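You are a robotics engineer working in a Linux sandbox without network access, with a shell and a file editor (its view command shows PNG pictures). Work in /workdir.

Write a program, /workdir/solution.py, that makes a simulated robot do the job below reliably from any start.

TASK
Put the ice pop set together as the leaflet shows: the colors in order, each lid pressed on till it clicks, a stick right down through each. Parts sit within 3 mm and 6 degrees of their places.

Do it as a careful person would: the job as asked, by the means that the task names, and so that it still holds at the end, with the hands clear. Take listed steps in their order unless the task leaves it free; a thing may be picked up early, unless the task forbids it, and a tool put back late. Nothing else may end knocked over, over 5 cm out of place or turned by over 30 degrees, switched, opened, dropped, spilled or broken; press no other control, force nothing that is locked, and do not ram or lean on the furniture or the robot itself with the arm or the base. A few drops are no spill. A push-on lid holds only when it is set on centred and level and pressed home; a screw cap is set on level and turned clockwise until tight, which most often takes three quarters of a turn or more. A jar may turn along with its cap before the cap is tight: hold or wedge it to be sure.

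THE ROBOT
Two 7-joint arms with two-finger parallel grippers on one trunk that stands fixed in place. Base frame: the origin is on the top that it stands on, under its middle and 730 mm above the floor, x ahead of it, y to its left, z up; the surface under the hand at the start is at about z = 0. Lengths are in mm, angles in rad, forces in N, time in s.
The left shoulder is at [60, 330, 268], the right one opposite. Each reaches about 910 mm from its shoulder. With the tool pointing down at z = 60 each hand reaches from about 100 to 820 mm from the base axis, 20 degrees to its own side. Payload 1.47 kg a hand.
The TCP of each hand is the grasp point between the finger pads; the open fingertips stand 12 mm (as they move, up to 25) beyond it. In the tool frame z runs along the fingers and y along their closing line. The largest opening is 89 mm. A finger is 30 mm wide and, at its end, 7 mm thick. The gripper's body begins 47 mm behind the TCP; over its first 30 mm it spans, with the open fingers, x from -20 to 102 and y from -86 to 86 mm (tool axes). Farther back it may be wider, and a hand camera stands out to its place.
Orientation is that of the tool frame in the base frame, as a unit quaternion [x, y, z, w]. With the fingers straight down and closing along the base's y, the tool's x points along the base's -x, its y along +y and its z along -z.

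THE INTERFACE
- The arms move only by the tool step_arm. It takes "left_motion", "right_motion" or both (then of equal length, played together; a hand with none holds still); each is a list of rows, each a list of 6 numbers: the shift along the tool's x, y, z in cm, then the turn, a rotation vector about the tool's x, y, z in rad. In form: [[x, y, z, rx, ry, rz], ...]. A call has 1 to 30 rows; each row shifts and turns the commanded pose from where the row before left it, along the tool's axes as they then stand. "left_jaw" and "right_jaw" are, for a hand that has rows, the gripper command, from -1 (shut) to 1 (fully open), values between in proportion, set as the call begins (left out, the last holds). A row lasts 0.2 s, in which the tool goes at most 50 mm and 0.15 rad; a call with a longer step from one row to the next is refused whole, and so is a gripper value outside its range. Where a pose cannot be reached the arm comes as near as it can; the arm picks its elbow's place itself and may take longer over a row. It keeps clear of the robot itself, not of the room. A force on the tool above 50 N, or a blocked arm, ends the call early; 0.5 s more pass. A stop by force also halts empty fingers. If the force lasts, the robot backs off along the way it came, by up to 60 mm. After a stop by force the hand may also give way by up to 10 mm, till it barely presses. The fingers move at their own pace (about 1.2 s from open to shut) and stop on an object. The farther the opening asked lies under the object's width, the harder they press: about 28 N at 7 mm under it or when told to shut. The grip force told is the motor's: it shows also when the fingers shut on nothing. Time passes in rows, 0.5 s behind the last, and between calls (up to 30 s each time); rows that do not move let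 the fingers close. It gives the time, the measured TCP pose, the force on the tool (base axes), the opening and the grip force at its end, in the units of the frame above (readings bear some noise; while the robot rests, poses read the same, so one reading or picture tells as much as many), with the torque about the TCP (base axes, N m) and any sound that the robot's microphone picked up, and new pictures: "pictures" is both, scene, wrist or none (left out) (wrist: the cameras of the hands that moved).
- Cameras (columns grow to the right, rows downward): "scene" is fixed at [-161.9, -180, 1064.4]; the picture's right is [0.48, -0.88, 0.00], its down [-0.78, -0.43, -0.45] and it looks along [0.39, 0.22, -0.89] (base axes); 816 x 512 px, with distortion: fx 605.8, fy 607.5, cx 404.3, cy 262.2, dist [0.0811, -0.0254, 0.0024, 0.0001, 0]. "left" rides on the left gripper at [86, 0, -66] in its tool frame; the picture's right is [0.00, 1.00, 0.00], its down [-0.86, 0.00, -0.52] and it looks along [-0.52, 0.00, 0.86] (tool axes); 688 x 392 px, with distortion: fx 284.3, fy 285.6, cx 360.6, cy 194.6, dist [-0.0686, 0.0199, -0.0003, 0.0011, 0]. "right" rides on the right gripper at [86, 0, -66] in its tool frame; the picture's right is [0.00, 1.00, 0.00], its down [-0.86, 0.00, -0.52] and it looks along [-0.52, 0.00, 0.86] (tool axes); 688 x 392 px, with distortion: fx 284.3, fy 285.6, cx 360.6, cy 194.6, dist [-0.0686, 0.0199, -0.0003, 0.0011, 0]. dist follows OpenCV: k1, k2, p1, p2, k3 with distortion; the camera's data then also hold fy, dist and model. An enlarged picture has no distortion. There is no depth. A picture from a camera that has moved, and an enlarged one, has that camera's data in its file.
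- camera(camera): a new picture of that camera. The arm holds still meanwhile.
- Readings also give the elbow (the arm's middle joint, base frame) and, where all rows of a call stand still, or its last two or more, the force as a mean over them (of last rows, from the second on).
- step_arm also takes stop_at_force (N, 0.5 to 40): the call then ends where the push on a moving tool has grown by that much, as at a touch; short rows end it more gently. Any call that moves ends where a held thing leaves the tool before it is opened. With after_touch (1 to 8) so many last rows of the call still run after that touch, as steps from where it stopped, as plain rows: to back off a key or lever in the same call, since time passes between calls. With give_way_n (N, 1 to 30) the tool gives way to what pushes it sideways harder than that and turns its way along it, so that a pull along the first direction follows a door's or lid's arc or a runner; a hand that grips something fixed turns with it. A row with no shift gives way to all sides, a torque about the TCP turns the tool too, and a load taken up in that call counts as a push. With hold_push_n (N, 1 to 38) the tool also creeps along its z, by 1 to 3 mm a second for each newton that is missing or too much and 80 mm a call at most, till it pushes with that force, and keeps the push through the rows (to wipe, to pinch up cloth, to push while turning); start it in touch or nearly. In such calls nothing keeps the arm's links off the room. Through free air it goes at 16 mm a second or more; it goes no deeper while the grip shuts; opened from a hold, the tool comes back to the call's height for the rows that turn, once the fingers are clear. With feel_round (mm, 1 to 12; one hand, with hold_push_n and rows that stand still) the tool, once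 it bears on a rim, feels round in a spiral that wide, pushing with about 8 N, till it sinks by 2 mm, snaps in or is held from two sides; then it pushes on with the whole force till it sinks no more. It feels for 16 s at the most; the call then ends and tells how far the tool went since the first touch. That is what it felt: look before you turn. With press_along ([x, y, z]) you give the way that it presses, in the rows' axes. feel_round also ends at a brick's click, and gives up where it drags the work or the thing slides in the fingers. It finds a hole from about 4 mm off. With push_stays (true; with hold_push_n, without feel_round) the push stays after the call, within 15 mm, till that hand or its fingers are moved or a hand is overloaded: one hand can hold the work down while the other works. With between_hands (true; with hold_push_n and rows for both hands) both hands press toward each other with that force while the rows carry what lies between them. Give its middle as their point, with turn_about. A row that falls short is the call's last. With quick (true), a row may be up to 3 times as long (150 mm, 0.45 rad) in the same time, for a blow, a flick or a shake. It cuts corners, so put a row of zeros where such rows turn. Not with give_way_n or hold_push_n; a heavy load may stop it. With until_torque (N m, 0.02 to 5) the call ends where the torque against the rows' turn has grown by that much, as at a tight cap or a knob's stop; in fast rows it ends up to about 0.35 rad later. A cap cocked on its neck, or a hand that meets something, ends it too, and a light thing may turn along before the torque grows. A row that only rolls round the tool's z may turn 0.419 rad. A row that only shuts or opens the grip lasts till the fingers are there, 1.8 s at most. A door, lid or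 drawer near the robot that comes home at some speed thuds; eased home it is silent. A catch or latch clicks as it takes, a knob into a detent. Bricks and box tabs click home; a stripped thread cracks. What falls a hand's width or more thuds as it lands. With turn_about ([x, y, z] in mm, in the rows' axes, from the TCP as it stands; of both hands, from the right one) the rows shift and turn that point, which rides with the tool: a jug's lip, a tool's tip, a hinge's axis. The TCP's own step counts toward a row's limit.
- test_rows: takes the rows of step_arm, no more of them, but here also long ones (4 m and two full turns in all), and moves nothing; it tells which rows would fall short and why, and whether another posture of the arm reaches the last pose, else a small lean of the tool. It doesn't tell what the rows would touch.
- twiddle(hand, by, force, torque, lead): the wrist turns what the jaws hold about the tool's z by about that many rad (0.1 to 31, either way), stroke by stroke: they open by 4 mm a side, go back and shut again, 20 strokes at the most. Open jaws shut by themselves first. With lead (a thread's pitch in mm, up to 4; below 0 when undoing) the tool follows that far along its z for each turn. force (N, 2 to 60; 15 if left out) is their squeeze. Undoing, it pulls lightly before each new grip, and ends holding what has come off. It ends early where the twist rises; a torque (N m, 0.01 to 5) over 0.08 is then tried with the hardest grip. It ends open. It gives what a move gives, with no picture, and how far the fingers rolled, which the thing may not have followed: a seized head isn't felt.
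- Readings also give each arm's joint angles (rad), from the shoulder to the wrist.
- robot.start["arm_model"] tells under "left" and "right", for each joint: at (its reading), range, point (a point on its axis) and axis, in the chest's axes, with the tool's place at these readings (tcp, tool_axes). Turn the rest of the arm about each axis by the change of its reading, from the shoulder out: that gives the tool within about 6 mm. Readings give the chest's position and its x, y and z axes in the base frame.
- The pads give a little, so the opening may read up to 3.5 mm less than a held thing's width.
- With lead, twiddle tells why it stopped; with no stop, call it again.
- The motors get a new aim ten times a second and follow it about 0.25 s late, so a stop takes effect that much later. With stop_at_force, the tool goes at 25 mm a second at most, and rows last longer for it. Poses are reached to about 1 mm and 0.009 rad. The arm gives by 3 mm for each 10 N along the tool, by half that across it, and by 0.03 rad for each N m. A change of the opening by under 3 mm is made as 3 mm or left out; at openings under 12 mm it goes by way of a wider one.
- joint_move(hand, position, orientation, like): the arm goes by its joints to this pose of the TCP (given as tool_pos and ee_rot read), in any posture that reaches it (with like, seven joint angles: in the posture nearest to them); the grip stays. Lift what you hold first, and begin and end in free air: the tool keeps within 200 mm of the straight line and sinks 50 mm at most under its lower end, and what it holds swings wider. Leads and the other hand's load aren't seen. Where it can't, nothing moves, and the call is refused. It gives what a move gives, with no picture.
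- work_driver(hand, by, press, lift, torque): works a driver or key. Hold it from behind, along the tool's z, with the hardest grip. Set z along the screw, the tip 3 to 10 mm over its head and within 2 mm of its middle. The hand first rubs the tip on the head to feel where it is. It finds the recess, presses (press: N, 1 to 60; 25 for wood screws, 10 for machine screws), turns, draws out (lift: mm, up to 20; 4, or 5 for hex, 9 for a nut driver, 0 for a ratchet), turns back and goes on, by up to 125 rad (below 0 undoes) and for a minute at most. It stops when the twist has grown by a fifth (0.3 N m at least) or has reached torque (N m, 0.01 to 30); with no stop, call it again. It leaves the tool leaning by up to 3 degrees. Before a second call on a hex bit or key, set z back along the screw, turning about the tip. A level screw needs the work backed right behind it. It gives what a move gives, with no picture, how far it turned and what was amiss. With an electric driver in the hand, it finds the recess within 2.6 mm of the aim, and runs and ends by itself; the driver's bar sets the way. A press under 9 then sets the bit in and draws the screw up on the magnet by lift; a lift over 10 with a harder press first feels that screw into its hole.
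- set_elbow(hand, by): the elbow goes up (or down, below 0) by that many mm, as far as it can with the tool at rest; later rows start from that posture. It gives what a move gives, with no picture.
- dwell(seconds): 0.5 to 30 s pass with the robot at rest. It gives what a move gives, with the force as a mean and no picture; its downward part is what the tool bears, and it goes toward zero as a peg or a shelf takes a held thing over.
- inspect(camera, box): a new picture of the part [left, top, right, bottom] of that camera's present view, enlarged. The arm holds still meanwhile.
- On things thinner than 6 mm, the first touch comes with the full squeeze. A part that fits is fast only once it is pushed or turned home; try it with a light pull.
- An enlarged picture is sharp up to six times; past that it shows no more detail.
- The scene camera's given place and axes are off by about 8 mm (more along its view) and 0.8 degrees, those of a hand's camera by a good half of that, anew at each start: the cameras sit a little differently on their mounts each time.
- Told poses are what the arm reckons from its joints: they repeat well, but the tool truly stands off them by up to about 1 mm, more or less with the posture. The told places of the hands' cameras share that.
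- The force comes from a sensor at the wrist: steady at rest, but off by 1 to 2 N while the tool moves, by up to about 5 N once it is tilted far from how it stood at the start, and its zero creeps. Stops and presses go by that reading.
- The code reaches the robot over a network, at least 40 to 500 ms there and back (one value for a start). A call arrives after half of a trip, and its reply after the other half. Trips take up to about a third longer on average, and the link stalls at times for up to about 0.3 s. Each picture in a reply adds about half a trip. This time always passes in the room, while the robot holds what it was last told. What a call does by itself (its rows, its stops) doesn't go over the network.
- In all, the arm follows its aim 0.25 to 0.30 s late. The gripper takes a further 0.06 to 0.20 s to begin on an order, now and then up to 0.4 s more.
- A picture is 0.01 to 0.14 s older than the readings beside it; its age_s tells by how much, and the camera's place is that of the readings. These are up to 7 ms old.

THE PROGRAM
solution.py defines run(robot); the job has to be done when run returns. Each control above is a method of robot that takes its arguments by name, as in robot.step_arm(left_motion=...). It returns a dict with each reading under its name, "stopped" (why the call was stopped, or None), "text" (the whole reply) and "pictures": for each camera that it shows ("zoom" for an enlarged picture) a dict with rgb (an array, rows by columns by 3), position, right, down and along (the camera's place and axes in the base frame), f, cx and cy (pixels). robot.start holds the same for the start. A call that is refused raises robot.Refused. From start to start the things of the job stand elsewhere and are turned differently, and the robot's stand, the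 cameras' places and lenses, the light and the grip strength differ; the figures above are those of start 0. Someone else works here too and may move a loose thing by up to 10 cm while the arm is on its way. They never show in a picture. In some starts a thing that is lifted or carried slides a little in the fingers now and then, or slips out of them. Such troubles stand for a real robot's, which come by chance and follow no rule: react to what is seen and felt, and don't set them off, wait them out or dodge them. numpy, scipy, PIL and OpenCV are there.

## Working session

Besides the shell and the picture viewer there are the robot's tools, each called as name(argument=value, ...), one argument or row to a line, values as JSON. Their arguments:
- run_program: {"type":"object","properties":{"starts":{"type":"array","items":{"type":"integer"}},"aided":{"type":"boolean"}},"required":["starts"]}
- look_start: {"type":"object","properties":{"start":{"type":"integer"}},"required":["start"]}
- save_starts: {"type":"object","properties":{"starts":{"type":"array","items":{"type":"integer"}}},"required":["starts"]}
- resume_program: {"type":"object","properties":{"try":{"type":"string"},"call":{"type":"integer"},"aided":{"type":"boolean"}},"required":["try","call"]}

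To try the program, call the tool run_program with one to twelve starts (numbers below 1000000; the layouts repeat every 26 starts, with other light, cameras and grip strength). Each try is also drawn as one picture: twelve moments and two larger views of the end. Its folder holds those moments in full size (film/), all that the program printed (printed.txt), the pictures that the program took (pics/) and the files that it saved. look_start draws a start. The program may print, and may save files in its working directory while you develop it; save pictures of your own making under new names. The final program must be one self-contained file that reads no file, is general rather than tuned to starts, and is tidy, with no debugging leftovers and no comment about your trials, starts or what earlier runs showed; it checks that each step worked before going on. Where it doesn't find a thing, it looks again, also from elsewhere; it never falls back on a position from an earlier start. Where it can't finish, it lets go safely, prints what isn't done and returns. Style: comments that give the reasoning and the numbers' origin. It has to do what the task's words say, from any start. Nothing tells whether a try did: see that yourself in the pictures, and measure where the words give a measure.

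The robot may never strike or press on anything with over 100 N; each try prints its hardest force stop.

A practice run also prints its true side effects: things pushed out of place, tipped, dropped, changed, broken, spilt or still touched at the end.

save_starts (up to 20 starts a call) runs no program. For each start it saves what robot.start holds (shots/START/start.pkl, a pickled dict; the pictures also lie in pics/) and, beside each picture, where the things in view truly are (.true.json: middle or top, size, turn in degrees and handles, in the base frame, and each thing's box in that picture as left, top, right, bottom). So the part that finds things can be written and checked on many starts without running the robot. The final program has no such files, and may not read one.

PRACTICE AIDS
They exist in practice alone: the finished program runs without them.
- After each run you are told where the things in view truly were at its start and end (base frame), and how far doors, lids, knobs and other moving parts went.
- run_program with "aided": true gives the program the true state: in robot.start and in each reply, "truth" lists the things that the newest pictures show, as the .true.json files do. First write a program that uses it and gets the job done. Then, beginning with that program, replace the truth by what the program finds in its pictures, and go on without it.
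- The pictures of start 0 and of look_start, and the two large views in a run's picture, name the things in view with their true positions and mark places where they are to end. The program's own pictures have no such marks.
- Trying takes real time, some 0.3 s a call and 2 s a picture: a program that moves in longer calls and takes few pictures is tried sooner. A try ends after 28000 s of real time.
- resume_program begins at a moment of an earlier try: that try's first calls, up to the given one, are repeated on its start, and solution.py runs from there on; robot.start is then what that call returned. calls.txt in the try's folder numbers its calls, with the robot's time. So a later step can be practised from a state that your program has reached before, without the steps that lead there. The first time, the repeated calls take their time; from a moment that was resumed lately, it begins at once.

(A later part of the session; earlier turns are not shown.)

```bash
cd /workdir && cat src/c_fitting.py src/d_finding.py
```

```text
# ---------------------------------------------------------------------------------------------
# Measuring: a part's edges are fitted to those in the pictures
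# ---------------------------------------------------------------------------------------------

def sample(image, pixels, outside=0.0):
    """The image at an array of pixels (rows x columns x 2), interpolated."""
    return cv2.remap(image, pixels.astype(np.float32), None, cv2.INTER_LINEAR,
                     borderMode=cv2.BORDER_CONSTANT, borderValue=[outside] * 4)


class Edges:
    """Points on the edges that a view should show of a thing: where they lie on the thing, the
    way inward in the picture and the paint that lies that way."""

    def __init__(self, view, thing, others):
        shape, pose = thing.shape, thing.pose
        eye_level = carry(inverse(pose), view.eye)[2]
        loops = [(paint, loop, False) for paint, loop in shape.marks if loop[0, 2] < eye_level]
        for piece in shape.pieces if shape.silhouette else ():
            pixels = view.project(carry(pose, piece.corners)).astype(np.float32)
            order = cv2.convexHull(pixels, clockwise=True, returnPoints=False)[:, 0]
            loops.append((thing.paint if shape.silhouette == "own" else "any", piece.corners[order], True))
        covered = view.draw(shape, pose)
        for other in others.things if thing.paint in COLOURS else ():
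            if other.paint == thing.paint:      # a lid has no outline against its mold
                covered |= view.silhouette(other)
        itself = Solids([thing])
        self.scale = view.scale_at(thing.middle)
        spacing = max(1.0, 3.0 / self.scale)
        points, normals, paints = [], [], []
        for paint, loop, is_silhouette in loops:
            loop = np.vstack([loop, loop[:1]])
            run = np.r_[0, np.cumsum(np.linalg.norm(np.diff(loop, axis=0), axis=1))]
            stops = np.arange(spacing / 2, run[-1], max(spacing, run[-1] / 300))
            here, ahead = (np.column_stack([np.interp(stops + by, run, c) for c in loop.T])
                           for by in (0, 0.02))
            pixels = view.project(carry(pose, here))
            way = view.project(carry(pose, ahead)) - pixels
            inward = unit(way)[:, ::-1] * (1, -1)
            keep = view.inside(pixels, 6) & (sample(view.clear.astype(np.uint8), pixels[None])[0] > 0)
            keep &= np.linalg.norm(way, axis=1) > 0.004 * self.scale      # not end on
            if is_silhouette:
                keep &= sample(covered, (pixels - 2.5 * inward)[None])[0] == 0
            elif paint == "any":
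                keep &= ~itself.hide(carry(pose, here), view.eye, margin=-0.3)
            points.append(here[keep])
            normals.append(inward[keep])
            paints += [paint] * int(keep.sum())
        points, normals = np.vstack(points), np.vstack(normals)
        keep = ~others.hide(carry(pose, points), view.eye)
        if shape.blind:
            keep &= ~shape.blind(points)
        self.view, self.points, self.normals = view, points[keep], normals[keep]
        self.paints = np.array(paints, dtype=str)[keep]

    def steps(self, pixels, blur, coarse=False):
        """By how much the paint rises inward, at rows of trial pixels for the points."""
        rise = np.zeros(pixels.shape[:2], np.float32)
        for paint in set(self.paints):
            mine = self.paints == paint
            slopes = sample(self.view.slopes(paint, blur, coarse), pixels[:, mine])
            half = slopes.shape[2] // 2
            across = (slopes[..., :half] * self.normals[mine, :1]
                      + slopes[..., half:] * self.normals[mine, 1:])
            rise[:, mine] = across[..., 0] if half == 1 else np.linalg.norm(across, axis=2)
        return rise

    def match(self, pose, reach):
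        """Looks up to reach pixels to both sides for the true edge; near ones count for more."""
        pixels = self.view.project(carry(pose, self.points))
        offsets = np.arange(-reach - 1, reach + 1.01, 0.5)
        rise = self.steps(pixels + offsets[:, None, None] * self.normals, 0.8)
        before, here, after = rise[:-2], rise[1:-1], rise[2:]
        merit = here * ((here >= before) & (here > after)) / (1 + (offsets[1:-1, None] / reach * 2) ** 2)
        pick = merit.argmax(0), np.arange(len(pixels))
        bend = np.minimum(before[pick] - 2 * here[pick] + after[pick], -1e-6)
        found = offsets[1:-1][pick[0]] + 0.25 * (before[pick] - after[pick]) / bend
        self.found = pixels + np.clip(found, -reach - 1, reach + 1)[:, None] * self.normals
        self.weight = smoothstep(here[pick], 0.02, 0.08) * (merit[pick] > 0)

    def misses(self, pose, inset=0.0):
        offsets = self.view.project(carry(pose, self.points)) - self.found
        return (offsets * self.normals).sum(1) + inset * self.scale


class Doubt:
    """How far a thing may be from its pose: standard deviations along and round the axes of a
    frame. By default that is the thing's own frame."""

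    def __init__(self, thing, spread, about=None):
        self.spread = np.maximum(np.array(spread, float), 1e-3)
        self.about = thing.pose if about is None else about
        self.within = inverse(self.about) @ thing.pose

    def pose(self, step):
        return self.about @ screw(step) @ self.within


def painted(view, thing, others):
    """The share of the thing's outline that has its paint 2 mm farther in."""
    edges = Edges(view, thing, others)
    pixels = view.project(carry(thing.pose, edges.points)) + 2 * edges.scale * edges.normals
    return sample(view.likeness(thing.paint), pixels[None]).mean() if len(pixels) else 0.0


def importance(slopes):
    """Shares for edge points, from how far each unknown moves each of them across its edge. Half goes
    by leverage: the few points on a stick's tip tell its swing, which all the others do not."""
    leverage = (slopes * np.linalg.solve(slopes.T @ slopes + 0.1 * len(slopes) * np.eye(slopes.shape[1]),
                                         slopes.T).T).sum(1) + 1e-9
    return (1 / len(slopes) + leverage / leverage.sum()) / 2


def snap(edges, doubt):
    """The step within the doubt that lays most edge points on edges: a random search that
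    narrows round its best, on ever sharper pictures. It needs no close first guess."""
    random = np.random.default_rng(0)
    best = np.zeros(6)
    for narrowing in (1.6, 0.45, 0.15):
        def pixels_at(step):
            return edges.view.project(carry(doubt.pose(step), edges.points))
        pixels = pixels_at(best)
        flow = np.array([pixels_at(best + 0.1 * change) - pixels for change in np.diag(doubt.spread)]) * 10
        trials = random.normal(0, narrowing, (900, 6)) * (np.arange(900) > 0)[:, None]
        blur = np.clip(0.2 * narrowing * np.sqrt((flow ** 2).sum((0, 2)).mean()), 1.0, 8.0)
        rise = edges.steps(pixels + np.tensordot(trials, flow, 1), round(blur), coarse=True)
        doubtful = ((best / doubt.spread + trials) ** 2).sum(1)
        merit = np.sqrt(np.maximum(rise, 0)) @ importance((flow * edges.normals).sum(2).T)
        best = best + trials[(merit - 0.002 * doubtful).argmax()] * doubt.spread
    return best


def fit(views, thing, others, spread, about=None, mount=None):
    """Gives the thing's pose and the share of its edge that lies on an edge of the pictures.
    With mount, the camera's mount is fitted as well and comes as a third result."""
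    doubt = Doubt(thing, spread, about)
    # The unknowns: the pose; how far bevels and blur set the edges in, which would otherwise pass
    # for distance; and the mount.
    scale = np.r_[doubt.spread, 0.3, [3.0] * 3, [0.6] * 3][:7 if mount is None else 13]
    state = np.zeros(len(scale))
    groups = []
    for view in views:
        edges = Edges(view, thing, others)
        if len(edges.points) >= 15:
            loose = doubt if mount is None else Doubt(thing, (5, 5, 3, 0.5, 0.5, 1.5))
            step = snap(edges, loose)
            edges = Edges(view, thing.at(loose.pose(step)), others)
            if len(edges.points) >= 15:
                edges.match(loose.pose(step), 4)
                groups.append(edges)
                state[:6] = step if mount is None else 0

    def misses(state):
        if mount is not None:
            for view in views:
                view.remount(mount @ screw(state[7:]))
        pose = doubt.pose(state[:6])
        return np.concatenate([edges.misses(pose, state[6]) for edges in groups])

    def slopes(state):
        moved = np.column_stack([misses(state + 0.01 * change) for change in np.diag(scale)])
        return (moved - misses(state)[:, None]) * 100

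    for tolerances in ((6, 3, 1.5), (1.5, 1, 0.8), (0.8, 0.8, 0.8)):
        if groups:
            # Neighbouring points err together, by the pixel and by the model's faults alike.
            weight = np.concatenate([edges.weight / (2.5 + (0.5 * edges.scale) ** 2) for edges in groups])
            for tolerance in tolerances:
                slope, now = slopes(state), misses(state)
                trust = weight / (1 + (now / tolerance) ** 2)
                state = state - scale * np.linalg.solve(slope.T * trust @ slope + np.eye(len(scale)),
                                                        slope.T * trust @ now + state / scale)
            misses(state)
        pose = doubt.pose(state[:6])
        groups = [edges for edges in (Edges(edges.view, thing.at(pose), others) for edges in groups)
                  if len(edges.points)]
        for edges in groups:
            edges.match(pose, 3)
    found = [edges.weight * (abs(edges.misses(pose, state[6])) < 0.8 + 0.2 * edges.scale) for edges in groups]
    share = np.concatenate(found) @ importance(slopes(state)[:, :6]) if found else 0.0
    return (pose, share) + (() if mount is None else (mount @ screw(state[7:]),))


# ---------------------------------------------------------------------------------------------
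# Finding: patches of a part's paint suggest places, and its silhouette in all views decides
# ---------------------------------------------------------------------------------------------

class Search:
    """Looks for one thing in some views. What the known things cover tells nothing either way,
    unless its paint shows there: it may stand in front of them, or lie on them."""

    def __init__(self, views, thing, known, overhang):
        self.thing, self.overhang = thing, overhang
        # The robot and the leaflet may pass for any paint, and blurred warm colours for wood.
        alike = (None, "paper", thing.paint, *(COLOURS[:3] if thing.paint == "wood" else ()))
        self.views = []
        for view in views:
            free, paint = view.clear.copy(), view.likeness(thing.paint)
            if thing.paint == "wood" and paint.any():       # so is the table's rim
                pixels = np.argwhere(paint > 0)
                free[tuple(pixels.T)] &= overhang(view.onto(pixels[:, ::-1], 0), 8) == 0
            for other in known + view.robot:
                if view.window(other):
                    # A stick may lean by 12 mm in its hole, and must not be taken for another.
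                    play = 12 * view.scale_at(other.middle) * (thing.shape is other.shape is STICK)
                    covered = cv2.dilate(view.draw(Shape(other.shape.pieces), other.pose), np.ones((3, 3)),
                                         iterations=int(view.focal[0] / 400 + play) + 2) > 0
                    if thing.shape in FALLEN and other.paint not in alike:
                        covered &= paint < 0.5
                    if thing.paint == "white" and other.shape is TRAY:
                        covered |= cv2.dilate(view.draw(STRIP_AND_LABELS, other.pose), np.ones((5, 5))) > 0
                    free &= ~covered
            self.views.append((view, free, paint * free))

    def overlap(self, pose, views=None):
        """The share that silhouette and paint have in common; less where little of it shows, or
        where it would stand out over the table's edge."""
        shape, common, joint = self.thing.shape, 0.0, 0.0
        for view, free, paint in self.views if views is None else views:
            window = view.window(self.thing.at(pose), grow=0.6 if shape is BOARD else 0.2)
            if window:
                part = np.s_[window[1]:window[3], window[0]:window[2]]
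                drawn = view.draw(shape, pose, window) * free[part]
                lit = shape.lit if lean_of(pose) < 45 else None
                due = drawn if lit is None else drawn * np.maximum(view.draw(lit, pose, window), 0.05 + 0.15 * paint[part])
                corners = (lit if lit and shape is STAND else shape).corners
                whole = cv2.contourArea(cv2.convexHull(view.project(carry(pose, corners)).astype(np.float32))) + 1
                common += (due * paint[part]).sum() / whole
                joint += (due + (1 - drawn) * paint[part]).sum() / whole
        overhang = self.overhang(carry(pose, shape.corners[::1 + len(shape.corners) // 20])).max()
        return common / (joint + 0.3) / (1 + (overhang / 100) ** 2)

    def support(self, pose):
        """Like the overlap, but half of it counts without the view that helps most, since a lit
        patch can fool any one view."""
        without = min(self.overlap(pose, self.views[:k] + self.views[k + 1:]) for k in range(len(self.views)))
        return (self.overlap(pose) + without) / 2

    def patches(self):
        """Each view's patches of the paint that are of about the right size, by their middle pixels."""
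        shape = self.thing.shape
        for entry in self.views:
            view, _, paint = entry
            patches = cv2.morphologyEx((paint > 0.5).astype(np.uint8), cv2.MORPH_CLOSE, np.ones((5, 5)))
            _, _, stats, centres = cv2.connectedComponentsWithStats(patches)
            for area, centre in zip(stats[1:, cv2.CC_STAT_AREA], centres[1:]):
                size = area / (shape.radius * view.scale_at(view.onto(centre, 20)[0])) ** 2
                if (0.015 if shape is STICK else 0.08) < size < 6:
                    yield entry, centre

    def guess(self, entry, at, lean):
        """The pose with its middle there and that lean that best explains this one view."""
        shape = self.thing.shape
        turns = np.arange(0, 360 if lean % 180 else shape.period or 1, 6 if shape is STICK else 15)
        return max((frame(at, turn, lean) @ frame(-shape.middle) for turn in turns),
                   key=lambda pose: self.overlap(pose, [entry]))

    def on_the_table(self, lean):
        """(overlap, pose) of the likeliest place where it rests on the table with that lean."""
        height = carry(self.thing.shape.lying(lean), self.thing.shape.middle)[2]
        places = [(entry, entry[0].onto(centre, height)[0]) for entry, centre in self.patches()]
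        guesses = [self.guess(entry, at, lean) for entry, at in places if not self.overhang(at)]
        if self.thing.shape is not BOARD:
            return self.best(guesses, 4)
        # A picture shows only a part of the leaflet, which hardly tells where it faces.
        middles = [frame(carry(guess, BOARD.middle)) for guess in guesses]
        return self.best([middle @ frame(yaw=turn) @ inverse(middle) @ guess
                          for middle, guess in zip(middles, guesses) for turn in range(0, 360, 45)], 12)

    def anywhere(self):
        """The same, but it may lean on other things or lie on them. The other views tell how far
        along its ray a patch is."""
        blurred = [(view, cv2.GaussianBlur(paint, (0, 0), 4 * view.focal[0] / 300)) for view, _, paint in self.views]
        places = []
        for entry, centre in self.patches():
            ray = entry[0].onto([centre] * 26, np.arange(3, 133, 5))
            support = sum(sample(paint, view.project(ray)[None])[0] for view, paint in blurred)
            at = np.average(ray, 0, np.exp(8 * support))
            if not self.overhang(at):
                places.append((support.max(), entry, at))
        places.sort(key=lambda place: -place[0])
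        leans = range(0, 91, 15) if self.thing.shape in (STICK, PLATE) else range(0, 181, 20)
        return self.best([self.thing.former] + [self.guess(entry, at, lean) for _, entry, at in places[:6]
                                                for lean in leans], 7, propped=True)

    def best(self, guesses, count, propped=False):
        """Polishes so many of the best guesses that are unlike each other."""
        found = []
        for score, pose in sorted(((self.overlap(pose), pose) for pose in guesses), key=lambda pair: -pair[0]):
            if len(found) < count and score > 0.1 and all(
                    distance(pose, other) > 20 or angle_between(pose, other) > 30 for _, other in found):
                found.append(self.polish(pose, propped))
        return max((pair for pair in found if not self.overhang(pair[1][:3, 3])), key=lambda pair: pair[0],
                   default=(0, None))

    def polish(self, pose, propped):
        """Slides and turns it on the table, and if propped also along and round its own axes, in
        ever smaller steps."""
        shape = self.thing.shape
        score = self.overlap(pose)
        sliding = [0, 1, 5] if shape.period or lean_of(pose) > 10 else [0, 1]
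        step = max(shape.radius / 3, 12.0)
        while step > 1 - 0.5 * propped:
            steps = np.diag([step] * 3 + [np.degrees(step / shape.radius)] * 3)
            own = pose @ frame(shape.middle)
            level = frame(own[:3, 3], yaw_of(pose))
            moves = [(level, steps[k]) for k in sliding] + [(own, change) for change in steps] * propped
            trials = [about @ screw(sign * change) @ inverse(about) @ pose for about, change in moves for sign in (-1, 1)]
            trials = [shifted(trial, max(-carry(trial, shape.corners)[:, 2].min(), 0) * UP) for trial in trials]
            better, moved = max(((self.overlap(trial), trial) for trial in trials), key=lambda pair: pair[0])
            if better > score + 1e-3:
                score, pose = better, moved
            else:
                step /= 2
        return score, pose
```

```bash
cd /workdir && cat src/e_arms.py src/f_robot.py
```

```text
# ---------------------------------------------------------------------------------------------
# The arms: kinematics, clearance and ways through the room
# ---------------------------------------------------------------------------------------------

JOINT_MARGIN = 0.06     # rad kept from each joint's ends, so that small corrections still fit
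ROOM_MARGIN = 14.0      # what the arm's links keep from everything, over what the fingers keep
TRAVEL_MARGIN = 28.0    # on long moves, which the robot does not follow exactly

# The stand between the arms: the camera mast's bracket, its foot and its leaning pole.
MAST = [Thing("robot", Shape([box((-130, 74), (-29, 29), (55, 97)), lathe((50, 0), (50, 60))]),
              pose=np.eye(4)),
        capsule((5, 0, 95), (-270, 0, 950), 28)]
# An arm's foot, column and shoulder, and the plugs at its back.
COLUMN = Shape([lathe((64, 0), (64, 14)), lathe((50, 14), (50, 200)), lathe((85, 200), (85, 325)),
                box((-100, -40), (-32, 32), (10, 60))])
# The robot keeps a hand out of this much of its own column, as test_rows tells, and about 30 mm
# from the other arm.
GUARD = Shape([lathe((70, 0), (70, 112), centre=(14, 0)), lathe((66, 112), (66, 330), centre=(6, 0)),
               COLUMN.pieces[-1]])
ARM_MARGIN = 30.0
KEEP_OUT = Shape(GUARD.pieces + [lathe((85 + ARM_MARGIN, 185), (85 + ARM_MARGIN, 345))])


def hand_balls(gap):
    """(x, y, z, radius) of balls that fill the hand, in the tool frame. All but the fingers
    are made larger than they are by part of the room's margin."""
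    tip, half = fingertip_reach(gap), gap / 2
    balls = []
    for side in (-1, 1):
        balls += [(x, side * (half + 3.5), tip - back, 3.5)
                  for x in (-11.5, -4, 4, 11.5) for back in (3.5, 11, 19, 28)]
        balls += [(x, side * (half + 6), tip - back, 7) for x in (-6, 6) for back in (22, 34)]
        balls += [(0, side * (half + 6), tip - 48, 16), (0, side * (half + 16), tip - 64, 20),
                  (0, side * max(half + 16, 45), -66, 26), (0, side * 34, -88, 36)]
    balls += [(0, 0, -70, 26), (-18, 0, -108, 44), (0, 0, -150, 50), (0, 0, -195, 52),
              (86, 0, -67, 24), (72, 0, -98, 22), (50, 0, -128, 24)]
    return np.array(balls, float)


def load_balls(shape, grip):
    """Balls that fill a held part, in the tool frame."""
    balls = []
    for piece in shape.pieces:
        half = piece.size[:3] + piece.size[3] * np.array([1, 1, 0])
        radius = max(half.min(), 8.0) if piece.size[3] == 0 else piece.size[3]
        spans = np.maximum(half - radius, 0)
        axes = [np.linspace(-span, span, 1 + int(np.ceil(2 * span / max(1.5 * radius, 15))))
                for span in spans]
        balls += [(*carry(grip, piece.middle + offset), radius) for offset in itertools.product(*axes)]
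    return np.array(balls)


class Kinematics:
    """One arm's joints, for many postures at once."""

    # Balls that fill the arm, as the scene camera shows it: each lies that share of the way between
    # two points of the skeleton, that far out along the elbow's axis, and has that radius.
    BALLS = ((0, 1, 0.4, 0, 80), (0, 1, 0.7, 0, 55), (2, 3, 0, 0, 50), (2, 3, 0, 70, 50), (2, 3, 0.5, 80, 42),
             (2, 3, 1, 70, 48), (2, 3, 1, 0, 55), (3, 4, 0.33, 0, 60), (3, 4, 0.67, 0, 65), (4, 5, 0, 0, 62),
             (4, 5, 1, 0, 55))

    def __init__(self, start, hand):
        model = start["arm_model"][hand]
        chest = frame(start["chest position"])
        chest[:3, :3] = np.array(start["chest axes"]).T
        self.zero = np.array(model["at"])
        self.low, self.high = np.array(model["range"]).T + [[JOINT_MARGIN], [-JOINT_MARGIN]]
        self.points = carry(chest, model["point"])
        self.axes = unit(np.array(model["axis"]) @ chest[:3, :3].T)
        tool = frame(model["tcp"])
        tool[:3, :3] = Rotation.from_matrix(np.array(model["tool_axes"]).T).as_matrix()
        self.tool = chest @ tool
        self.shoulder = self.points[0]
        foot = frame(self.shoulder - 268 * UP)
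        self.column, self.guard, self.keep_out = (Thing("robot", shape, pose=foot)
                                                  for shape in (COLUMN, GUARD, KEEP_OUT))

    def forward(self, joints):
        """The tool's poses, and the joints' points and axes, for rows of joint angles."""
        joints = np.atleast_2d(joints)
        turn, shift = np.tile(np.eye(3), (len(joints), 1, 1)), np.zeros((len(joints), 3))
        points, axes = [], []
        for point, axis, angle in zip(self.points, self.axes, (joints - self.zero).T):
            points.append(turn @ point + shift)
            axes.append(turn @ axis)
            cross = np.cross(np.eye(3), axis)
            turn = turn @ (np.eye(3) + np.sin(angle)[:, None, None] * cross
                           + (1 - np.cos(angle))[:, None, None] * (cross @ cross))
            shift = points[-1] - turn @ point
        poses = np.tile(np.eye(4), (len(joints), 1, 1))
        poses[:, :3, :3], poses[:, :3, 3] = turn, shift
        return poses @ self.tool, np.stack(points, 1), np.stack(axes, 1)

    def solve(self, targets):
        """Joint angles for tool poses, elbow up and in the arm's own upright plane, and whether
        each is reached within the joints' ranges."""
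        targets = np.array(targets).reshape(-1, 4, 4)
        wrists = targets[:, :3, 3] - 247 * targets[:, :3, 2] - self.shoulder
        joints = np.tile([0, 0.1, 0, 1.8, 0, 1.2, 0], (len(targets), 1))
        joints[:, 0] = np.arctan2(wrists[:, 1], wrists[:, 0]) * np.sign(self.axes[0, 2])
        poses, _, axes = self.forward(joints)
        roll = poses[:, :3, :3].transpose(0, 2, 1) @ targets[:, :3, :3]
        joints[:, 6] = (np.arctan2(roll[:, 1, 0] - roll[:, 0, 1], roll[:, 0, 0] + roll[:, 1, 1])
                        * np.sign((axes[:, 6] * poses[:, :3, 2]).sum(1)))
        free = [0, 1, 3, 4, 5, 6]
        busy = np.arange(len(targets))
        for _ in range(25):
            poses, points, axes = self.forward(joints[busy])
            error = np.c_[(targets[busy, :3, 3] - poses[:, :3, 3]) / 300,
                          np.cross(poses[:, :3, :3], targets[busy, :3, :3], axis=1).sum(2) / 2]
            slope = np.concatenate([np.cross(axes, poses[:, None, :3, 3] - points) / 300, axes], 2)[:, free]
            step = np.linalg.solve(slope @ slope.transpose(0, 2, 1) + 1e-3 * np.eye(6),
                                   slope @ error[..., None])[..., 0]
            joints[np.ix_(busy, free)] += step / np.maximum(abs(step).max(1, keepdims=True) / 0.4, 1)
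            busy = busy[abs(error).max(1) > 5e-4]
            if not len(busy):
                break
        joints[:, [0, 6]] = wrapped(joints[:, [0, 6]], 2 * np.pi)
        reached = ((joints > self.low) & (joints < self.high)).all(1) & (joints[:, 3] > 0.55)   # not stretched out
        reached[busy] = False
        return joints, reached

    def skeleton(self, joints):
        """Tool poses, the line from the shoulder over the elbow to the flange, and the direction
        in which the elbow's housing stands out."""
        poses, points, axes = self.forward(joints)
        away = unit(((points[:, 4] - points[:, 3]) * axes[:, 4]).sum(1, keepdims=True) * axes[:, 4])
        line = np.stack([points[:, 1], points[:, 2], points[:, 3], points[:, 4] - 250 * away,
                         points[:, 4], poses[:, :3, 3] - 235 * poses[:, :3, 2]], 1)
        return poses, line, -np.sign(self.axes[0, 2]) * axes[:, 3]

    def links(self, joints, keep_out=False):
        """The arm as things, or the space that the other arm has to leave to it. The last three
        are its wrist and hand."""
        (pose,), (line,), (out,) = self.skeleton(joints)
        body, camera, tcp = carry(pose, [(0, 0, -60), (86, 0, -67), (0, 0, 0)])
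        links = [(line[0], line[1], 80), (line[2] + 35 * out, line[3] + 35 * out, 85), (line[3], line[4], 65),
                 (line[4], line[5], 62), (line[5], body, 75), (camera, tcp, 35)]
        return ([self.keep_out if keep_out else self.column]
                + [capsule(start, end, radius + keep_out * ARM_MARGIN / 2) for start, end, radius in links])


class Room:
    """What one arm has to keep clear of, with the hand open by gap and these balls as its load.
    The hand also keeps above the level floor."""

    def __init__(self, kinematics, things, walls, gap, load=(), floor=0.0):
        self.kinematics, self.walls, self.floor = kinematics, walls, floor
        self.solids, self.column, self.guard = Solids(things), Solids([kinematics.column]), Solids([kinematics.guard])
        self.balls = np.vstack([hand_balls(gap), np.reshape(load, (-1, 4))])
        self.loaded = np.arange(len(self.balls)) >= len(hand_balls(gap))

    def clearance(self, joints, grasping=False):
        """The least distance in each posture. Grasping fingers may come close to what is below them."""
        kin = self.kinematics
        poses, line, out = kin.skeleton(joints)
        hand = self.balls[:, :3] @ poses[:, :3, :3].transpose(0, 2, 1) + poses[:, None, :3, 3]
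        arm = np.stack([line[:, a] + share * (line[:, b] - line[:, a]) + aside * out
                        for a, b, share, aside, _ in kin.BALLS], 1)
        centres = np.concatenate([arm, hand], 1)
        radii = np.r_[[ball[4] + ROOM_MARGIN for ball in kin.BALLS], self.balls[:, 3]]
        gaps, tips = np.empty(centres.shape[:2]), grasping & (radii < 10)
        for group in (radii > 30, radii <= 30):
            gaps[:, group] = self.solids.distance((centres + 3 * tips[:, None] * UP)[:, group], radii[group].max() + 40)
        gaps -= radii
        for normal, place in self.walls:
            gaps = np.minimum(gaps, place - ROOM_MARGIN - centres @ normal - radii)
        height = centres[..., 2] - radii
        height[:, len(kin.BALLS):] -= self.floor
        gaps = np.minimum(gaps, np.where(tips & (height > 0.5), np.inf, height))
        upper = line[:, 1:2] - line[:, :1]
        share = np.clip(((hand - line[:, :1]) * upper).sum(2) / (upper ** 2).sum(2), 0, 1)
        own = np.minimum(np.linalg.norm(hand - line[:, :1] - share[..., None] * upper, axis=2) - 60,
                         np.where(self.loaded, self.column.distance(hand, 100), self.guard.distance(hand, 100)))
        return np.minimum(np.minimum(gaps.min(1), (own - self.balls[:, 3]).min(1)), 40.0)

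    def way(self, start, goal, margin, attempt):
        """Postures to pass on the way from start to goal, each reached from the last by turning
        the joints evenly; None if there is no such way. It is the shortest way through a net
        of postures above and around the two, whose links are tested as they are needed."""
        kin = self.kinematics
        ends = self.clearance([start, goal])
        targets = []
        for pose in kin.forward([start, goal])[0]:
            outward = unit((pose[:3, 3] - kin.shoulder) * (1, 1, 0))
            targets += [shifted(pose, rise * UP + out * outward)
                        for rise in (0, 60, 130, 220) for out in (0, -70, 70) if rise or out]
        near, reached = kin.solve(targets)
        nodes = [start, goal, *near[reached]]
        # Between them the fingers point down, 220 to 400 mm out from the shoulder and 300 to 540 up.
        # Later attempts add postures drawn by lot, which also lead round the two ends.
        swings = np.linspace(start[0] + start[2], goal[0], 5)
        folds = ((-0.65, 2.3), (-0.25, 2.1), (-0.4, 1.85), (-0.55, 1.6))
        grid = [(swing, *fold, roll) for swing, fold, roll in
                itertools.product(swings, folds, np.linspace(start[6], goal[6], 3))]
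        lot = np.random.default_rng(attempt)
        grid += list(lot.uniform((swings.min() - 0.6, -0.8, 1.4, min(start[6], goal[6]) - 0.5),
                                 (swings.max() + 0.6, 0.1, 2.9, max(start[6], goal[6]) + 0.5),
                                 (150 * bool(attempt), 4)))
        nodes += [np.clip((swing, lift, 0, bend, 0, np.pi - lift - bend, roll), kin.low, kin.high)
                  for swing, lift, bend, roll in grid]
        nodes = np.array(nodes)
        # Counting long links dearer than their length keeps the tests on those likely to be free.
        lengths = np.linalg.norm((nodes[:, None] - nodes) * (1, 1, 0.7, 0.8, 0.4, 0.4, 0.25), axis=2)
        lengths = lengths ** (1.7 if attempt else 1) + 0.25
        if attempt > 1:
            lengths[0, 1] = np.inf
        tight = 2 + np.flatnonzero(self.clearance(nodes[2:]) < min(margin, ends.min()))
        lengths[tight] = lengths[:, tight] = np.inf
        tested = set()
        for _ in range(700 if attempt else 150):
            costs, before = dijkstra(np.where(np.isfinite(lengths), lengths, 0), indices=0,
                                     return_predecessors=True)
            if not np.isfinite(costs[1]):
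                return None
            chain = [1]
            while chain[0]:
                chain.insert(0, before[chain[0]])
            for a, b in zip(chain, chain[1:]):
                if (a, b) not in tested:
                    share = np.linspace(0, 1, 6 + int(abs(nodes[b] - nodes[a]).max() / 0.06))
                    postures = nodes[a] + share[:, None] * (nodes[b] - nodes[a])
                    # Near its two ends the way may be as tight as they are.
                    places = kin.forward(np.vstack([start, goal, postures]))[0][:, :3, 3]
                    away = np.linalg.norm(places[2:, None] - places[:2], axis=2)
                    need = np.minimum((ends - 3 + 0.1 * away).min(1), margin)
                    if (self.clearance(postures) < need).any():
                        lengths[a, b] = np.inf
                        break
                    tested.add((a, b))
            else:
                return list(nodes[chain[1:]])
        return None


# ---------------------------------------------------------------------------------------------
# The robot in its room: moving and taking pictures
# ---------------------------------------------------------------------------------------------

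WIDEST = 88.8           # the opening at a jaw command of 1
LOOKING_GAP = 10.0      # nearly shut fingers hide the least of the picture


class Arm:
    """One arm, as the latest readings tell it."""

    def __init__(self, hand, start, readings):
        self.hand, self.readings = hand, readings
        self.kinematics = Kinematics(start, hand)
        self.mount = np.eye(4)      # the camera's true pose in its told one
        self.view = None            # its latest wide picture
        self.load = None
        self.parked = False

    @property
    def pose(self):
        pose = frame(self.readings[self.hand + "_tool_pos"])
        pose[:3, :3] = Rotation.from_quat(self.readings[self.hand + "_ee_rot"]).as_matrix()
        return pose

    @property
    def joints(self):
        return np.array(self.readings[self.hand + "_joint angles"], float)

    @property
    def gap(self):
        return self.readings[self.hand + "_finger_gap"]

    @property
    def force(self):
        return np.array(self.readings[self.hand + "_contact_force"], float)


def rows_through(poses, stride, swing=0.1):
    """step_arm's rows along straight lines through the poses, at most stride mm and swing rad a row."""
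    rows = []
    for here, there in zip(poses, poses[1:]):
        change = inverse(here) @ there
        turn = Rotation.from_matrix(change[:3, :3]).as_rotvec()
        count = int(np.ceil(max(distance(here, there) / stride, np.linalg.norm(turn) / swing, 1e-6)))
        for k in range(count):
            shift = Rotation.from_rotvec(turn * k / count).inv().apply(change[:3, 3]) / count
            rows.append([*(shift / 10).tolist(), *(turn / count).tolist()])
    return rows


class Workplace:
    """The robot, and what it knows of the things around it."""

    def __init__(self, robot):
        self.robot = robot
        self.readings = dict(robot.start)
        self.arms = [Arm(hand, robot.start, self.readings) for hand in HANDS]
        self.fixed = MAST + [arm.kinematics.column for arm in self.arms]
        self.things = []
        self.sides = []             # of the table
        self.floor = 0.0            # the hands keep above this level
        self.at_rest = True
        self.clicked = False        # whether a click has been heard since this was last cleared

    def call(self, control, **arguments):
        try:
            self.readings.update(getattr(self.robot, control)(**arguments))
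        except self.robot.Refused as refusal:
            raise Refusal(f"{control} was refused: {refusal}") from refusal
        self.at_rest = control == "dwell"
        self.clicked |= any(sound in self.readings["text"] for sound in ("snap", "click"))
        for arm in self.arms:
            part = arm.load
            if part:
                part.pose = arm.pose @ part.grip
                if arm.gap < 1.5 or "left the tool" in (self.readings["stopped"] or ""):
                    arm.load = None
                    raise Dropped(part, "slipped out of the hand")

    @property
    def walls(self):
        """A wall rises from the table's far edge, and the robot may stand at an angle to it. So
        each edge that faces within 70 degrees of straight ahead is taken for a wall."""
        return [(normal, place) for normal, place, _ in self.sides if normal[0] > 0.34]

    def other(self, arm):
        return self.arms[arm is self.arms[0]]

    def known(self, *but):
        return [thing for thing in self.things if thing.pose is not None and thing not in but]

    def links(self, arm):
        """What this arm's camera may see of the robot."""
        other = self.other(arm)
        return MAST + arm.kinematics.links(arm.joints)[:-3] + other.kinematics.links(other.joints)

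    def room(self, arm, gap, but=(), load=(), floor=None):
        """The room for a plan; the other arm will make way, all but its column."""
        fixed = MAST + [self.other(arm).kinematics.keep_out]
        return Room(arm.kinematics, self.known(arm.load, *but) + fixed, self.walls, gap, load,
                    self.floor if floor is None else floor)

    def reach(self, arm, poses):
        """Joint angles for the poses, and which are reached. A hand swings about 450 mm wide of
        its shoulder, so it cannot get past a wall that is closer than that."""
        kin = arm.kinematics
        joints, reached = kin.solve(poses)
        for normal, place in self.walls:
            if place - kin.shoulder @ normal < 450:
                facing = np.arctan2(normal[1], normal[0]) * np.sign(kin.axes[0, 2])
                reached &= (joints[:, 0] > facing) == (arm.joints[0] + arm.joints[2] > facing)
        return joints, reached

    # Moving ------------------------------------------------------------------------------------

    def glide(self, arm, *poses, stride=35.0, gap=None, pause=0, **options):
        """Short straight moves. They count from the measured pose, so they also take up what the
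        arm lags behind its aim."""
        rows = rows_through([arm.pose, *poses], stride) + [[0.0] * 6] * pause
        if gap is not None:
            options[arm.hand + "_jaw"] = float(np.clip(2 * gap / WIDEST - 1, -1, 1))
        arm.parked = False
        for first in range(0, len(rows), 30):
            self.call("step_arm", **{arm.hand + "_motion": rows[first:first + 30]}, **options)
            if self.readings["stopped"]:
                break
        self.at_rest = pause > 1
        return not self.readings["stopped"]

    def can_glide(self, arm, *poses):
        rows = rows_through([arm.pose, *poses], np.inf, np.inf)
        reply = self.robot.test_rows(**{arm.hand + "_motion": rows[:30]})
        note("test_rows", reply["text"][:150])
        return len(rows) <= 30 and "short: row" not in reply["text"]

    def set_jaws(self, arm, gap):
        parked = arm.parked
        self.glide(arm, gap=gap, pause=1)
        arm.parked = parked

    def travel(self, arm, pose):
        """A long move, by the joints, round everything that is known."""
        kin, other = arm.kinematics, self.other(arm)
        (goal,), (reached,) = kin.solve(pose)
        load = load_balls(arm.load.shape, arm.load.grip) if arm.load else ()
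        obstacles = self.known(arm.load) + MAST + other.kinematics.links(other.joints, True)
        room = Room(kin, obstacles, self.walls, arm.gap, load, self.floor)
        arm.parked = False
        for share, attempt in ((1, 0), (1, 1), (0.5, 0), (0.5, 2), (0.5, 3)) * reached.item():
            way = room.way(arm.joints, goal, share * TRAVEL_MARGIN, attempt)
            if not way:
                continue
            # joint_move keeps near the straight line, so wide swings go in pieces.
            stops = [like for a, b in zip([arm.joints] + way, way)
                     for like in np.linspace(a, b, 2 + int(abs(b - a)[:6].max() / 1.1))[1:]]
            if all(self.turn_joints(arm, *stop) for stop in zip([*kin.forward(stops)[0][:-1], pose], stops)):
                return
        raise Blocked(f"the {arm.hand} arm finds no way to {np.round(pose[:3, 3])}")

    def turn_joints(self, arm, pose, like):
        """Tells whether it got there. Close to the robot itself joint_move refuses; rows may
        still take the same way."""
        try:
            self.call("joint_move", hand=arm.hand, position=pose[:3, 3].tolist(), like=like.tolist(),
                      orientation=Rotation.from_matrix(pose[:3, :3]).as_quat().tolist())
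        except Refusal:
            postures = np.linspace(arm.joints, like, 3 + int(abs(like - arm.joints).max() / 0.15))
            poses = [*arm.kinematics.forward(postures[1:-1])[0], pose]
            if not self.can_glide(arm, *poses):
                return False
            self.glide(arm, *poses, stride=25.0, pause=2)
        if self.readings["stopped"]:
            raise Blocked(f"the {arm.hand} arm was stopped: {self.readings['stopped']}")
        return distance(arm.pose, pose) < 10 and abs(arm.joints - like).max() < 0.7

    def park(self, arm, postures=None):
        """Swings the arm away from the work, and clear of these postures of the other arm."""
        kin, other = arm.kinematics, self.other(arm)
        postures = [other.joints] if postures is None else postures

        def spare(things):
            return Room(other.kinematics, things, [], WIDEST / 2).clearance(postures, True).min()

        if arm.parked and spare(kin.links(arm.joints, True)) > spare([kin.keep_out]) - 5:
            return
        side = np.sign(kin.shoulder[1])
        poses, joints = self.stations(arm, [
            tool_down(carry(frame(kin.shoulder * (1, 1, 0), side * bearing), (radius, 0, z)), side * bearing + 180)
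            for bearing in range(-140, 161, 20)
            for radius, z in ((220, 540), (300, 400), (370, 400), (440, 400), (320, 560))])
        if len(poses):
            places = poses[:, :3, 3]
            # Far from the work and the other arm, but not stretched out over the table's edge.
            costs = (-np.minimum(np.linalg.norm(places[:, :2] - (300, -150 * side), axis=1), 750) / 30
                     + np.linalg.norm(places[:, :2] - kin.shoulder[:2], axis=1) / 50
                     + abs(joints - arm.joints)[:, :4].sum(1)
                     - [spare(kin.links(each, True)) for each in joints])
            for k in costs.argsort()[:3]:
                try:
                    self.travel(arm, poses[k])
                except Blocked:
                    continue
                arm.parked = True
                return
        raise Blocked(f"there is no place to park the {arm.hand} arm")

    def go(self, arm, pose, postures=None):
        """Travels there once the other arm has made way for that, or for these postures."""
        self.park(self.other(arm), arm.kinematics.solve(pose)[0] if postures is None else postures)
        self.travel(arm, pose)

    # Looking -----------------------------------------------------------------------------------

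    def settle(self):
        """A picture is older than its camera's told place, so the arm has to be still."""
        if not self.at_rest:
            self.call("dwell", seconds=0.5)

    def look(self, arm):
        self.settle()
        picture = self.robot.camera(camera=arm.hand)["pictures"][arm.hand]
        arm.view = View(picture, arm.mount, arm.gap, robot=self.links(arm), arm=arm)
        return arm.view

    def zoom(self, arm, points, margin):
        """An enlarged picture of these points and margin mm around them; None if out of view."""
        self.settle()
        wide = arm.view.from_tool(arm.pose)
        wide.remount(arm.mount)
        pixels = wide.project(points)
        border = margin * wide.scale_at(points.mean(0)) + 5
        size = np.array([wide.width, wide.height])
        low, high = np.clip([pixels.min(0) - border, pixels.max(0) + border], 0, size - 1)
        if (high - low < 12).any():
            return None
        # The enlarged picture has the wide one's shape; more than six times shows nothing new.
        half = size * np.clip(((high - low) / size).max(), 1 / 6, 1) / 2
        middle = np.clip((low + high) / 2, half, size - half)
        window = [int(v) for v in (*np.ceil(middle - half), *np.floor(middle + half))]
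        picture = self.robot.inspect(camera=arm.hand, box=window)["pictures"]["zoom"]
        return View(picture, arm.mount, arm.gap, arm.view.gray, self.links(arm), arm)

    def stations(self, arm, poses):
        """Those of the poses that the empty hand can go to with room to spare, and their joints."""
        joints, reached = self.reach(arm, poses)
        if reached.any():
            reached[reached] = self.room(arm, arm.gap).clearance(joints[reached]) > TRAVEL_MARGIN
        return np.array(poses)[reached], joints[reached]
```

```bash
cd /workdir && cat src/g_survey.py
```

```text
# ---------------------------------------------------------------------------------------------
# Finding the set
# ---------------------------------------------------------------------------------------------

HEADROOM = 330.0        # a hand this high clears the leaflet, the tallest thing on the table
RACK_TOP = 160.0        # of the sticks in the finished set
FOUND = 0.32            # support: a thing in plain view has 0.5 or more, a lit patch about 0.2


class Survey(Workplace):
    """Knows the parts of the set and finds them on the table."""

    def __init__(self, robot):
        super().__init__(robot)
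        self.board = Thing("leaflet", BOARD, "paper")
        self.tray = Thing("tray", TRAY, "teal")
        self.block = Thing("stick block", BLOCK, "brown")
        self.plate = Thing("rack plate", PLATE, "white")
        self.stands = [Thing("stand", STAND, "white") for _ in range(2)]
        self.molds = [Thing(colour + " mold", MOLD, colour) for colour in COLOURS]
        self.lids = [Thing(colour + " lid", LID, colour) for colour in COLOURS]
        self.sticks = [Thing("stick", STICK, "wood") for _ in COLOURS]
        for k, stick in enumerate(self.sticks):
            stick.base, stick.offset = self.block, frame((STICK_PITCH * (k - 2), 0, BLOCK_HOLE_FLOOR))
        # Large things come first: once found, they no longer confuse the search for the others.
        self.things = [self.board, self.tray, self.block, *self.sticks, self.plate, *self.molds,
                       *self.lids, *self.stands]
        self.cells = np.array(list(itertools.product(range(-240, 900, 60), range(-780, 781, 60), [20])), float)

    def find_everything(self):
        views = []
        for arm in self.arms:
            arm.view = View(self.robot.start["pictures"][arm.hand], arm.mount, arm.gap, robot=self.links(arm), arm=arm)
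            views.append(arm.view)
        for arm in self.arms:
            self.glide(arm, shifted(arm.pose, max(HEADROOM + 30 - arm.pose[2, 3], 0) * UP), gap=LOOKING_GAP,
                       pause=5)
            views.append(self.look(arm))
        self.sides = find_table(views)
        self.floor = HEADROOM - 50      # until the leaflet is found, it might be anywhere
        interest = np.ones(len(self.cells))
        for arm in self.arms:
            views += self.look_further(interest, [arm], 4)
            self.sides = find_table(views) or self.sides
        views = views[2:]
        self.identify(views, self.things)
        self.search(views, interest, [self.board, self.tray, self.plate])
        self.floor = STICK_LENGTH + 10
        for arm in self.arms[::-1]:
            self.calibrate(arm)
        # The same pictures show more once the cameras' true places are known.
        for view in views:
            view.remount(view.arm.mount)
        for thing in self.things:
            thing.pose = None
        self.search(views, interest, self.things)
        self.floor = 0.0

    def look_further(self, interest, arms, count=1):
        """Takes those pictures from above that show the most of the table's cells of interest,
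        and lowers the interest in what they show."""
        shoulders = np.array([arm.kinematics.shoulder for arm in self.arms])
        wanted = np.linalg.norm(self.cells[:, None, :2] - shoulders[:, :2], axis=2).min(1) < 780
        wanted &= self.overhang(self.cells) == 0
        fixed = Solids(self.fixed + [self.board] * (self.board.pose is not None))
        options, shows = [], []
        for arm in arms:
            foot = arm.kinematics.shoulder * (1, 1, 0)
            bearings = np.sign(foot[1]) * np.arange(-120, 91, 15)
            poses = [tool_down(carry(frame(foot, bearing), (radius, 0, HEADROOM + 45)), bearing + turn, 31)
                     for bearing in bearings for radius in (260, 400, 540) for turn in (90, 180, 270)]
            for pose, joints in zip(*self.stations(arm, poses)):
                if pose[1, 3] * np.sign(foot[1]) > -120:      # the far side is the other arm's
                    view = arm.view.from_tool(pose)
                    shown = unit(self.cells - view.eye)[:, 2] ** 4 * wanted
                    shown[shown < 0.1] = 0
                    shown[shown > 0] *= view.sees(self.cells[shown > 0], fixed, 50)
                    options.append((arm, pose, joints))
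                    shows.append(shown)
        chosen = []
        while options and len(chosen) < count:
            chosen.append((np.array(shows) @ interest).argmax())
            interest *= 1 - 0.8 * shows[chosen[-1]]
            shows[chosen[-1]] = 0 * interest
        views = []
        for arm, pose, _ in sorted((options[k] for k in chosen),
                                   key=lambda option: abs(option[2][0] - 2.5)):
            try:
                self.go(arm, pose)
            except Blocked:
                continue
            if arm.gap > LOOKING_GAP + 5:
                self.set_jaws(arm, LOOKING_GAP)
            views.append(self.look(arm))
        return views

    def search(self, views, interest, things):
        """Looks for those of the things that have no pose, in more pictures if need be."""
        for attempt in range(7):
            for place in self.identify(views, things):
                interest += 0.3 * self.around(place)
            missing = [thing.name for thing in things if thing.pose is None]
            if not missing:
                return
            if attempt < 6:
                views += self.look_further(interest, [arm for arm in self.arms if not arm.load], 2)
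        raise Trouble("not found: " + ", ".join(missing))

    def find_again(self, thing):
        """Looks for a thing that has been moved or dropped, first near where it was. One that
        stood in the tray or the block may have gone along with that."""
        interest = 0.02 + self.around(thing.middle)
        floor, self.floor = self.floor, RACK_TOP + 10
        try:
            views = self.look_further(interest, [arm for arm in self.arms if not arm.load], 3)
            for sought in filter(None, (thing.base, thing)):
                if sought is not thing and self.confirm(views, sought):
                    continue
                group = [sought] + [rider for rider in self.things if rider.base is sought]
                before = [member.pose for member in group]
                for member, pose in zip(group, before):
                    member.pose, member.former, member.offset = None, pose, inverse(before[0]) @ pose
                try:
                    self.search(views, interest, [sought])
                    if sought.shape in FALLEN:
                        self.look_closely(sought)
                finally:
                    # What stands where it stood, in the tray or the block, keeps its finer measure.
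                    moved = sought.pose is not None and (
                        (sought is thing and not thing.base) or distance(sought.pose, before[0]) > 6
                        or lean_of(sought.pose) > 10)
                    for member, pose in zip(group, before) if not moved else ():
                        member.pose = pose
                if moved:
                    sought.base, sought.seated = None, False
                    return
        finally:
            self.floor = floor

    def confirm(self, views, thing):
        """Whether the views show the thing where it is thought to be."""
        pose, share = fit(views, thing, Solids(self.known(thing)), (3, 3, 0, 0, 0, 1))
        note("confirm", thing.name, share, pose)
        return share > 0.35 and distance(pose, thing.pose) < 6

    def look_closely(self, part):
        """Enlarged pictures from several sides tell better how a fallen part lies."""
        for arm in sorted(self.arms, key=lambda arm: np.linalg.norm(arm.kinematics.shoulder - part.middle)):
            if not arm.load and (views := self.circle(arm, part)):
                part.former, part.pose = part.pose, None
                self.identify(views, [part])
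                part.pose = part.former if part.pose is None else part.pose
                return

    def around(self, place):
        """A weight for each cell, which falls off beyond the 100 mm that things get moved by."""
        return np.exp(-(np.linalg.norm((self.cells - place)[:, :2], axis=1) / 130) ** 2)

    def overhang(self, points, margin=0.0):
        """How far the points are beyond the table's edges, less that margin; 0 over the table."""
        beyond = np.maximum(np.linalg.norm(points[..., :2], axis=-1) - 1000, 0)
        for normal, place, seen in self.sides:
            beyond = np.maximum(beyond, points @ normal - place + (margin if seen else -300))
        return beyond

    def identify(self, views, things):
        """Gives those of the things a pose that the views show well enough. Returns the places
        where they show one faintly."""
        doubtful = []
        for thing in things:
            if thing.pose is not None:
                continue
            astray = thing.former is not None and thing.shape in FALLEN
            leans = [BOARD_LEAN if thing is self.board else 0] * (thing.shape is not STICK)
            search = Search(views, thing, self.known(thing), self.overhang)
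            guesses = [(*search.on_the_table(lean), True) for lean in leans + (FALLEN[thing.shape] if astray else [])]
            if astray:
                # With more freedom any pose fits a little better, so a propped one must fit clearly better.
                score, pose = search.anywhere()
                guesses.append((score - 0.07, pose, False))
            lead, pose, _ = max(guesses, key=lambda guess: guess[0], default=(0, None, True))
            score = 0 if pose is None else search.support(pose)
            if score > FOUND:
                # Between silhouettes that fit alike, the edges decide.
                fits = [(overlap, *self.refine(views, thing, pose, resting))
                        for overlap, pose, resting in guesses if pose is not None and overlap > lead - 0.12]
                note("fits", *[x for f in fits for x in f])
                _, thing.pose, share = max(fits, key=lambda each: each[0] + 0.25 * each[2])
                note("identify", thing.name, round(score, 2), round(float(share), 2), thing.pose)
            elif score > FOUND / 2:
                note("not identified", thing.name, round(score, 2), pose)
                doubtful.append(thing.at(pose).middle)
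            if thing in (self.tray, self.block) and thing.pose is not None:
                if thing.former is not None and thing.pose[:3, 0] @ thing.former[:3, 0] < 0:
                    thing.pose = thing.pose @ frame(yaw=180)
                for rider in self.things:
                    if rider.base is thing:
                        rider.pose = thing.pose @ rider.offset
        return doubtful

    def refine(self, views, thing, pose, resting):
        """(pose, share) from the thing's edges, for a pose from its silhouette."""
        astray = thing.former is not None and thing.shape in FALLEN
        found, others = thing.at(pose), Solids(self.known(thing))
        about = frame(found.middle, yaw_of(pose))
        pose, share = fit(views, found, others, (4, 4, 0, 0, 0, 3 * (bool(thing.shape.period) or astray)), about)
        balls = load_balls(thing.shape, pose)
        alone = (Solids(others.things + self.fixed).distance(balls[:, :3]) > balls[:, 3] + 8).all()
        if astray and not (alone and resting):
            # A silhouette hardly shows whether one side rests on the tray's rim; the edges do.
            levers = carry(inverse(about) @ found.pose, thing.shape.corners)
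            turns = [min(np.degrees(5 / np.linalg.norm(np.delete(levers, k, 1), axis=1).max()), 10) for k in range(3)]
            free = fit(views, found, others, (3, 3, 4, *turns), about)
            if free[1] > share + 0.12 * resting:
                pose, share = free
        if astray and alone:
            pose = shifted(pose, -carry(pose, thing.shape.corners)[:, 2].min() * UP)
        return restated(thing.shape, pose), share

    def circle(self, arm, thing):
        """Enlarged pictures of a thing, with what stands in it, from up to four unlike sides;
        none if the hand cannot get to three."""
        if arm.gap > LOOKING_GAP + 5:
            self.set_jaws(arm, LOOKING_GAP)
        group = [thing] + [rider for rider in self.things if rider.base is thing]
        corners = np.vstack([carry(member.pose, member.shape.corners) for member in group])
        poses = []
        for yaw, tilt, reach in itertools.product(range(0, 360, 20), (0, 25), (200, 260, 340)):
            camera = tool_down((0, 0, 0), yaw, tilt) @ TOOL_TO_CAMERA
            # The fingers are below the picture's middle, so the part goes above it.
            poses.append(tool_down(corners.mean(0) - carry(camera, (0, -0.2 * reach, reach)), yaw, tilt))
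        poses, joints = self.stations(arm, poses)
        others = Solids(self.known(*group) + self.fixed)
        points = carry(thing.pose, list(itertools.product(
            *(np.linspace(low, high, 3 + int((high - low) / 35))[1:-1]
              for low, high in zip(thing.shape.low, thing.shape.high)))))
        view = arm.view.with_gap(arm.gap)
        merit = np.array([view.from_tool(pose).sees(points, others, 8).mean() for pose in poses])
        merit = (merit > 0.6) * (merit - poses[:, 2, 3] / 1000)
        turns = Rotation.from_matrix(poses[:, :3, :3]) if len(poses) else []
        chosen, unlike = [], np.ones(len(poses))
        while len(chosen) < 4 and (merit * unlike > 0.1).any():
            chosen.append((merit * unlike).argmax())
            unlike = np.minimum(unlike, (turns * turns[int(chosen[-1])].inv()).magnitude() / np.pi)
        views = []
        for k in sorted(chosen, key=lambda k: joints[k, 6]) if len(chosen) > 2 else ():
            try:
                self.go(arm, poses[k])
            except Blocked:
                continue
            views += filter(None, [self.zoom(arm, corners, 15)])
        return views if len(views) > 2 else []

    def calibrate(self, arm):
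        """Finds where the camera truly sits, from pictures of one part from unlike sides. The
        plate's long crisp edges serve best; the tray does where the plate is hard to get at."""
        for thing in (self.plate, self.tray, self.plate, self.tray):
            if views := self.circle(arm, thing):
                pose, share, mount = fit(views, thing, Solids(self.known(thing) + self.fixed),
                                         (10, 10, 0.7, 0.1, 0.1, 2), mount=arm.mount)
                note("calibrate", arm.hand, thing.name, len(views), round(float(share), 2), pose, mount)
                if share > 0.6:
                    arm.mount, thing.pose = mount, pose
                    return
        raise Trouble(f"the {arm.hand} camera could not be calibrated")
```

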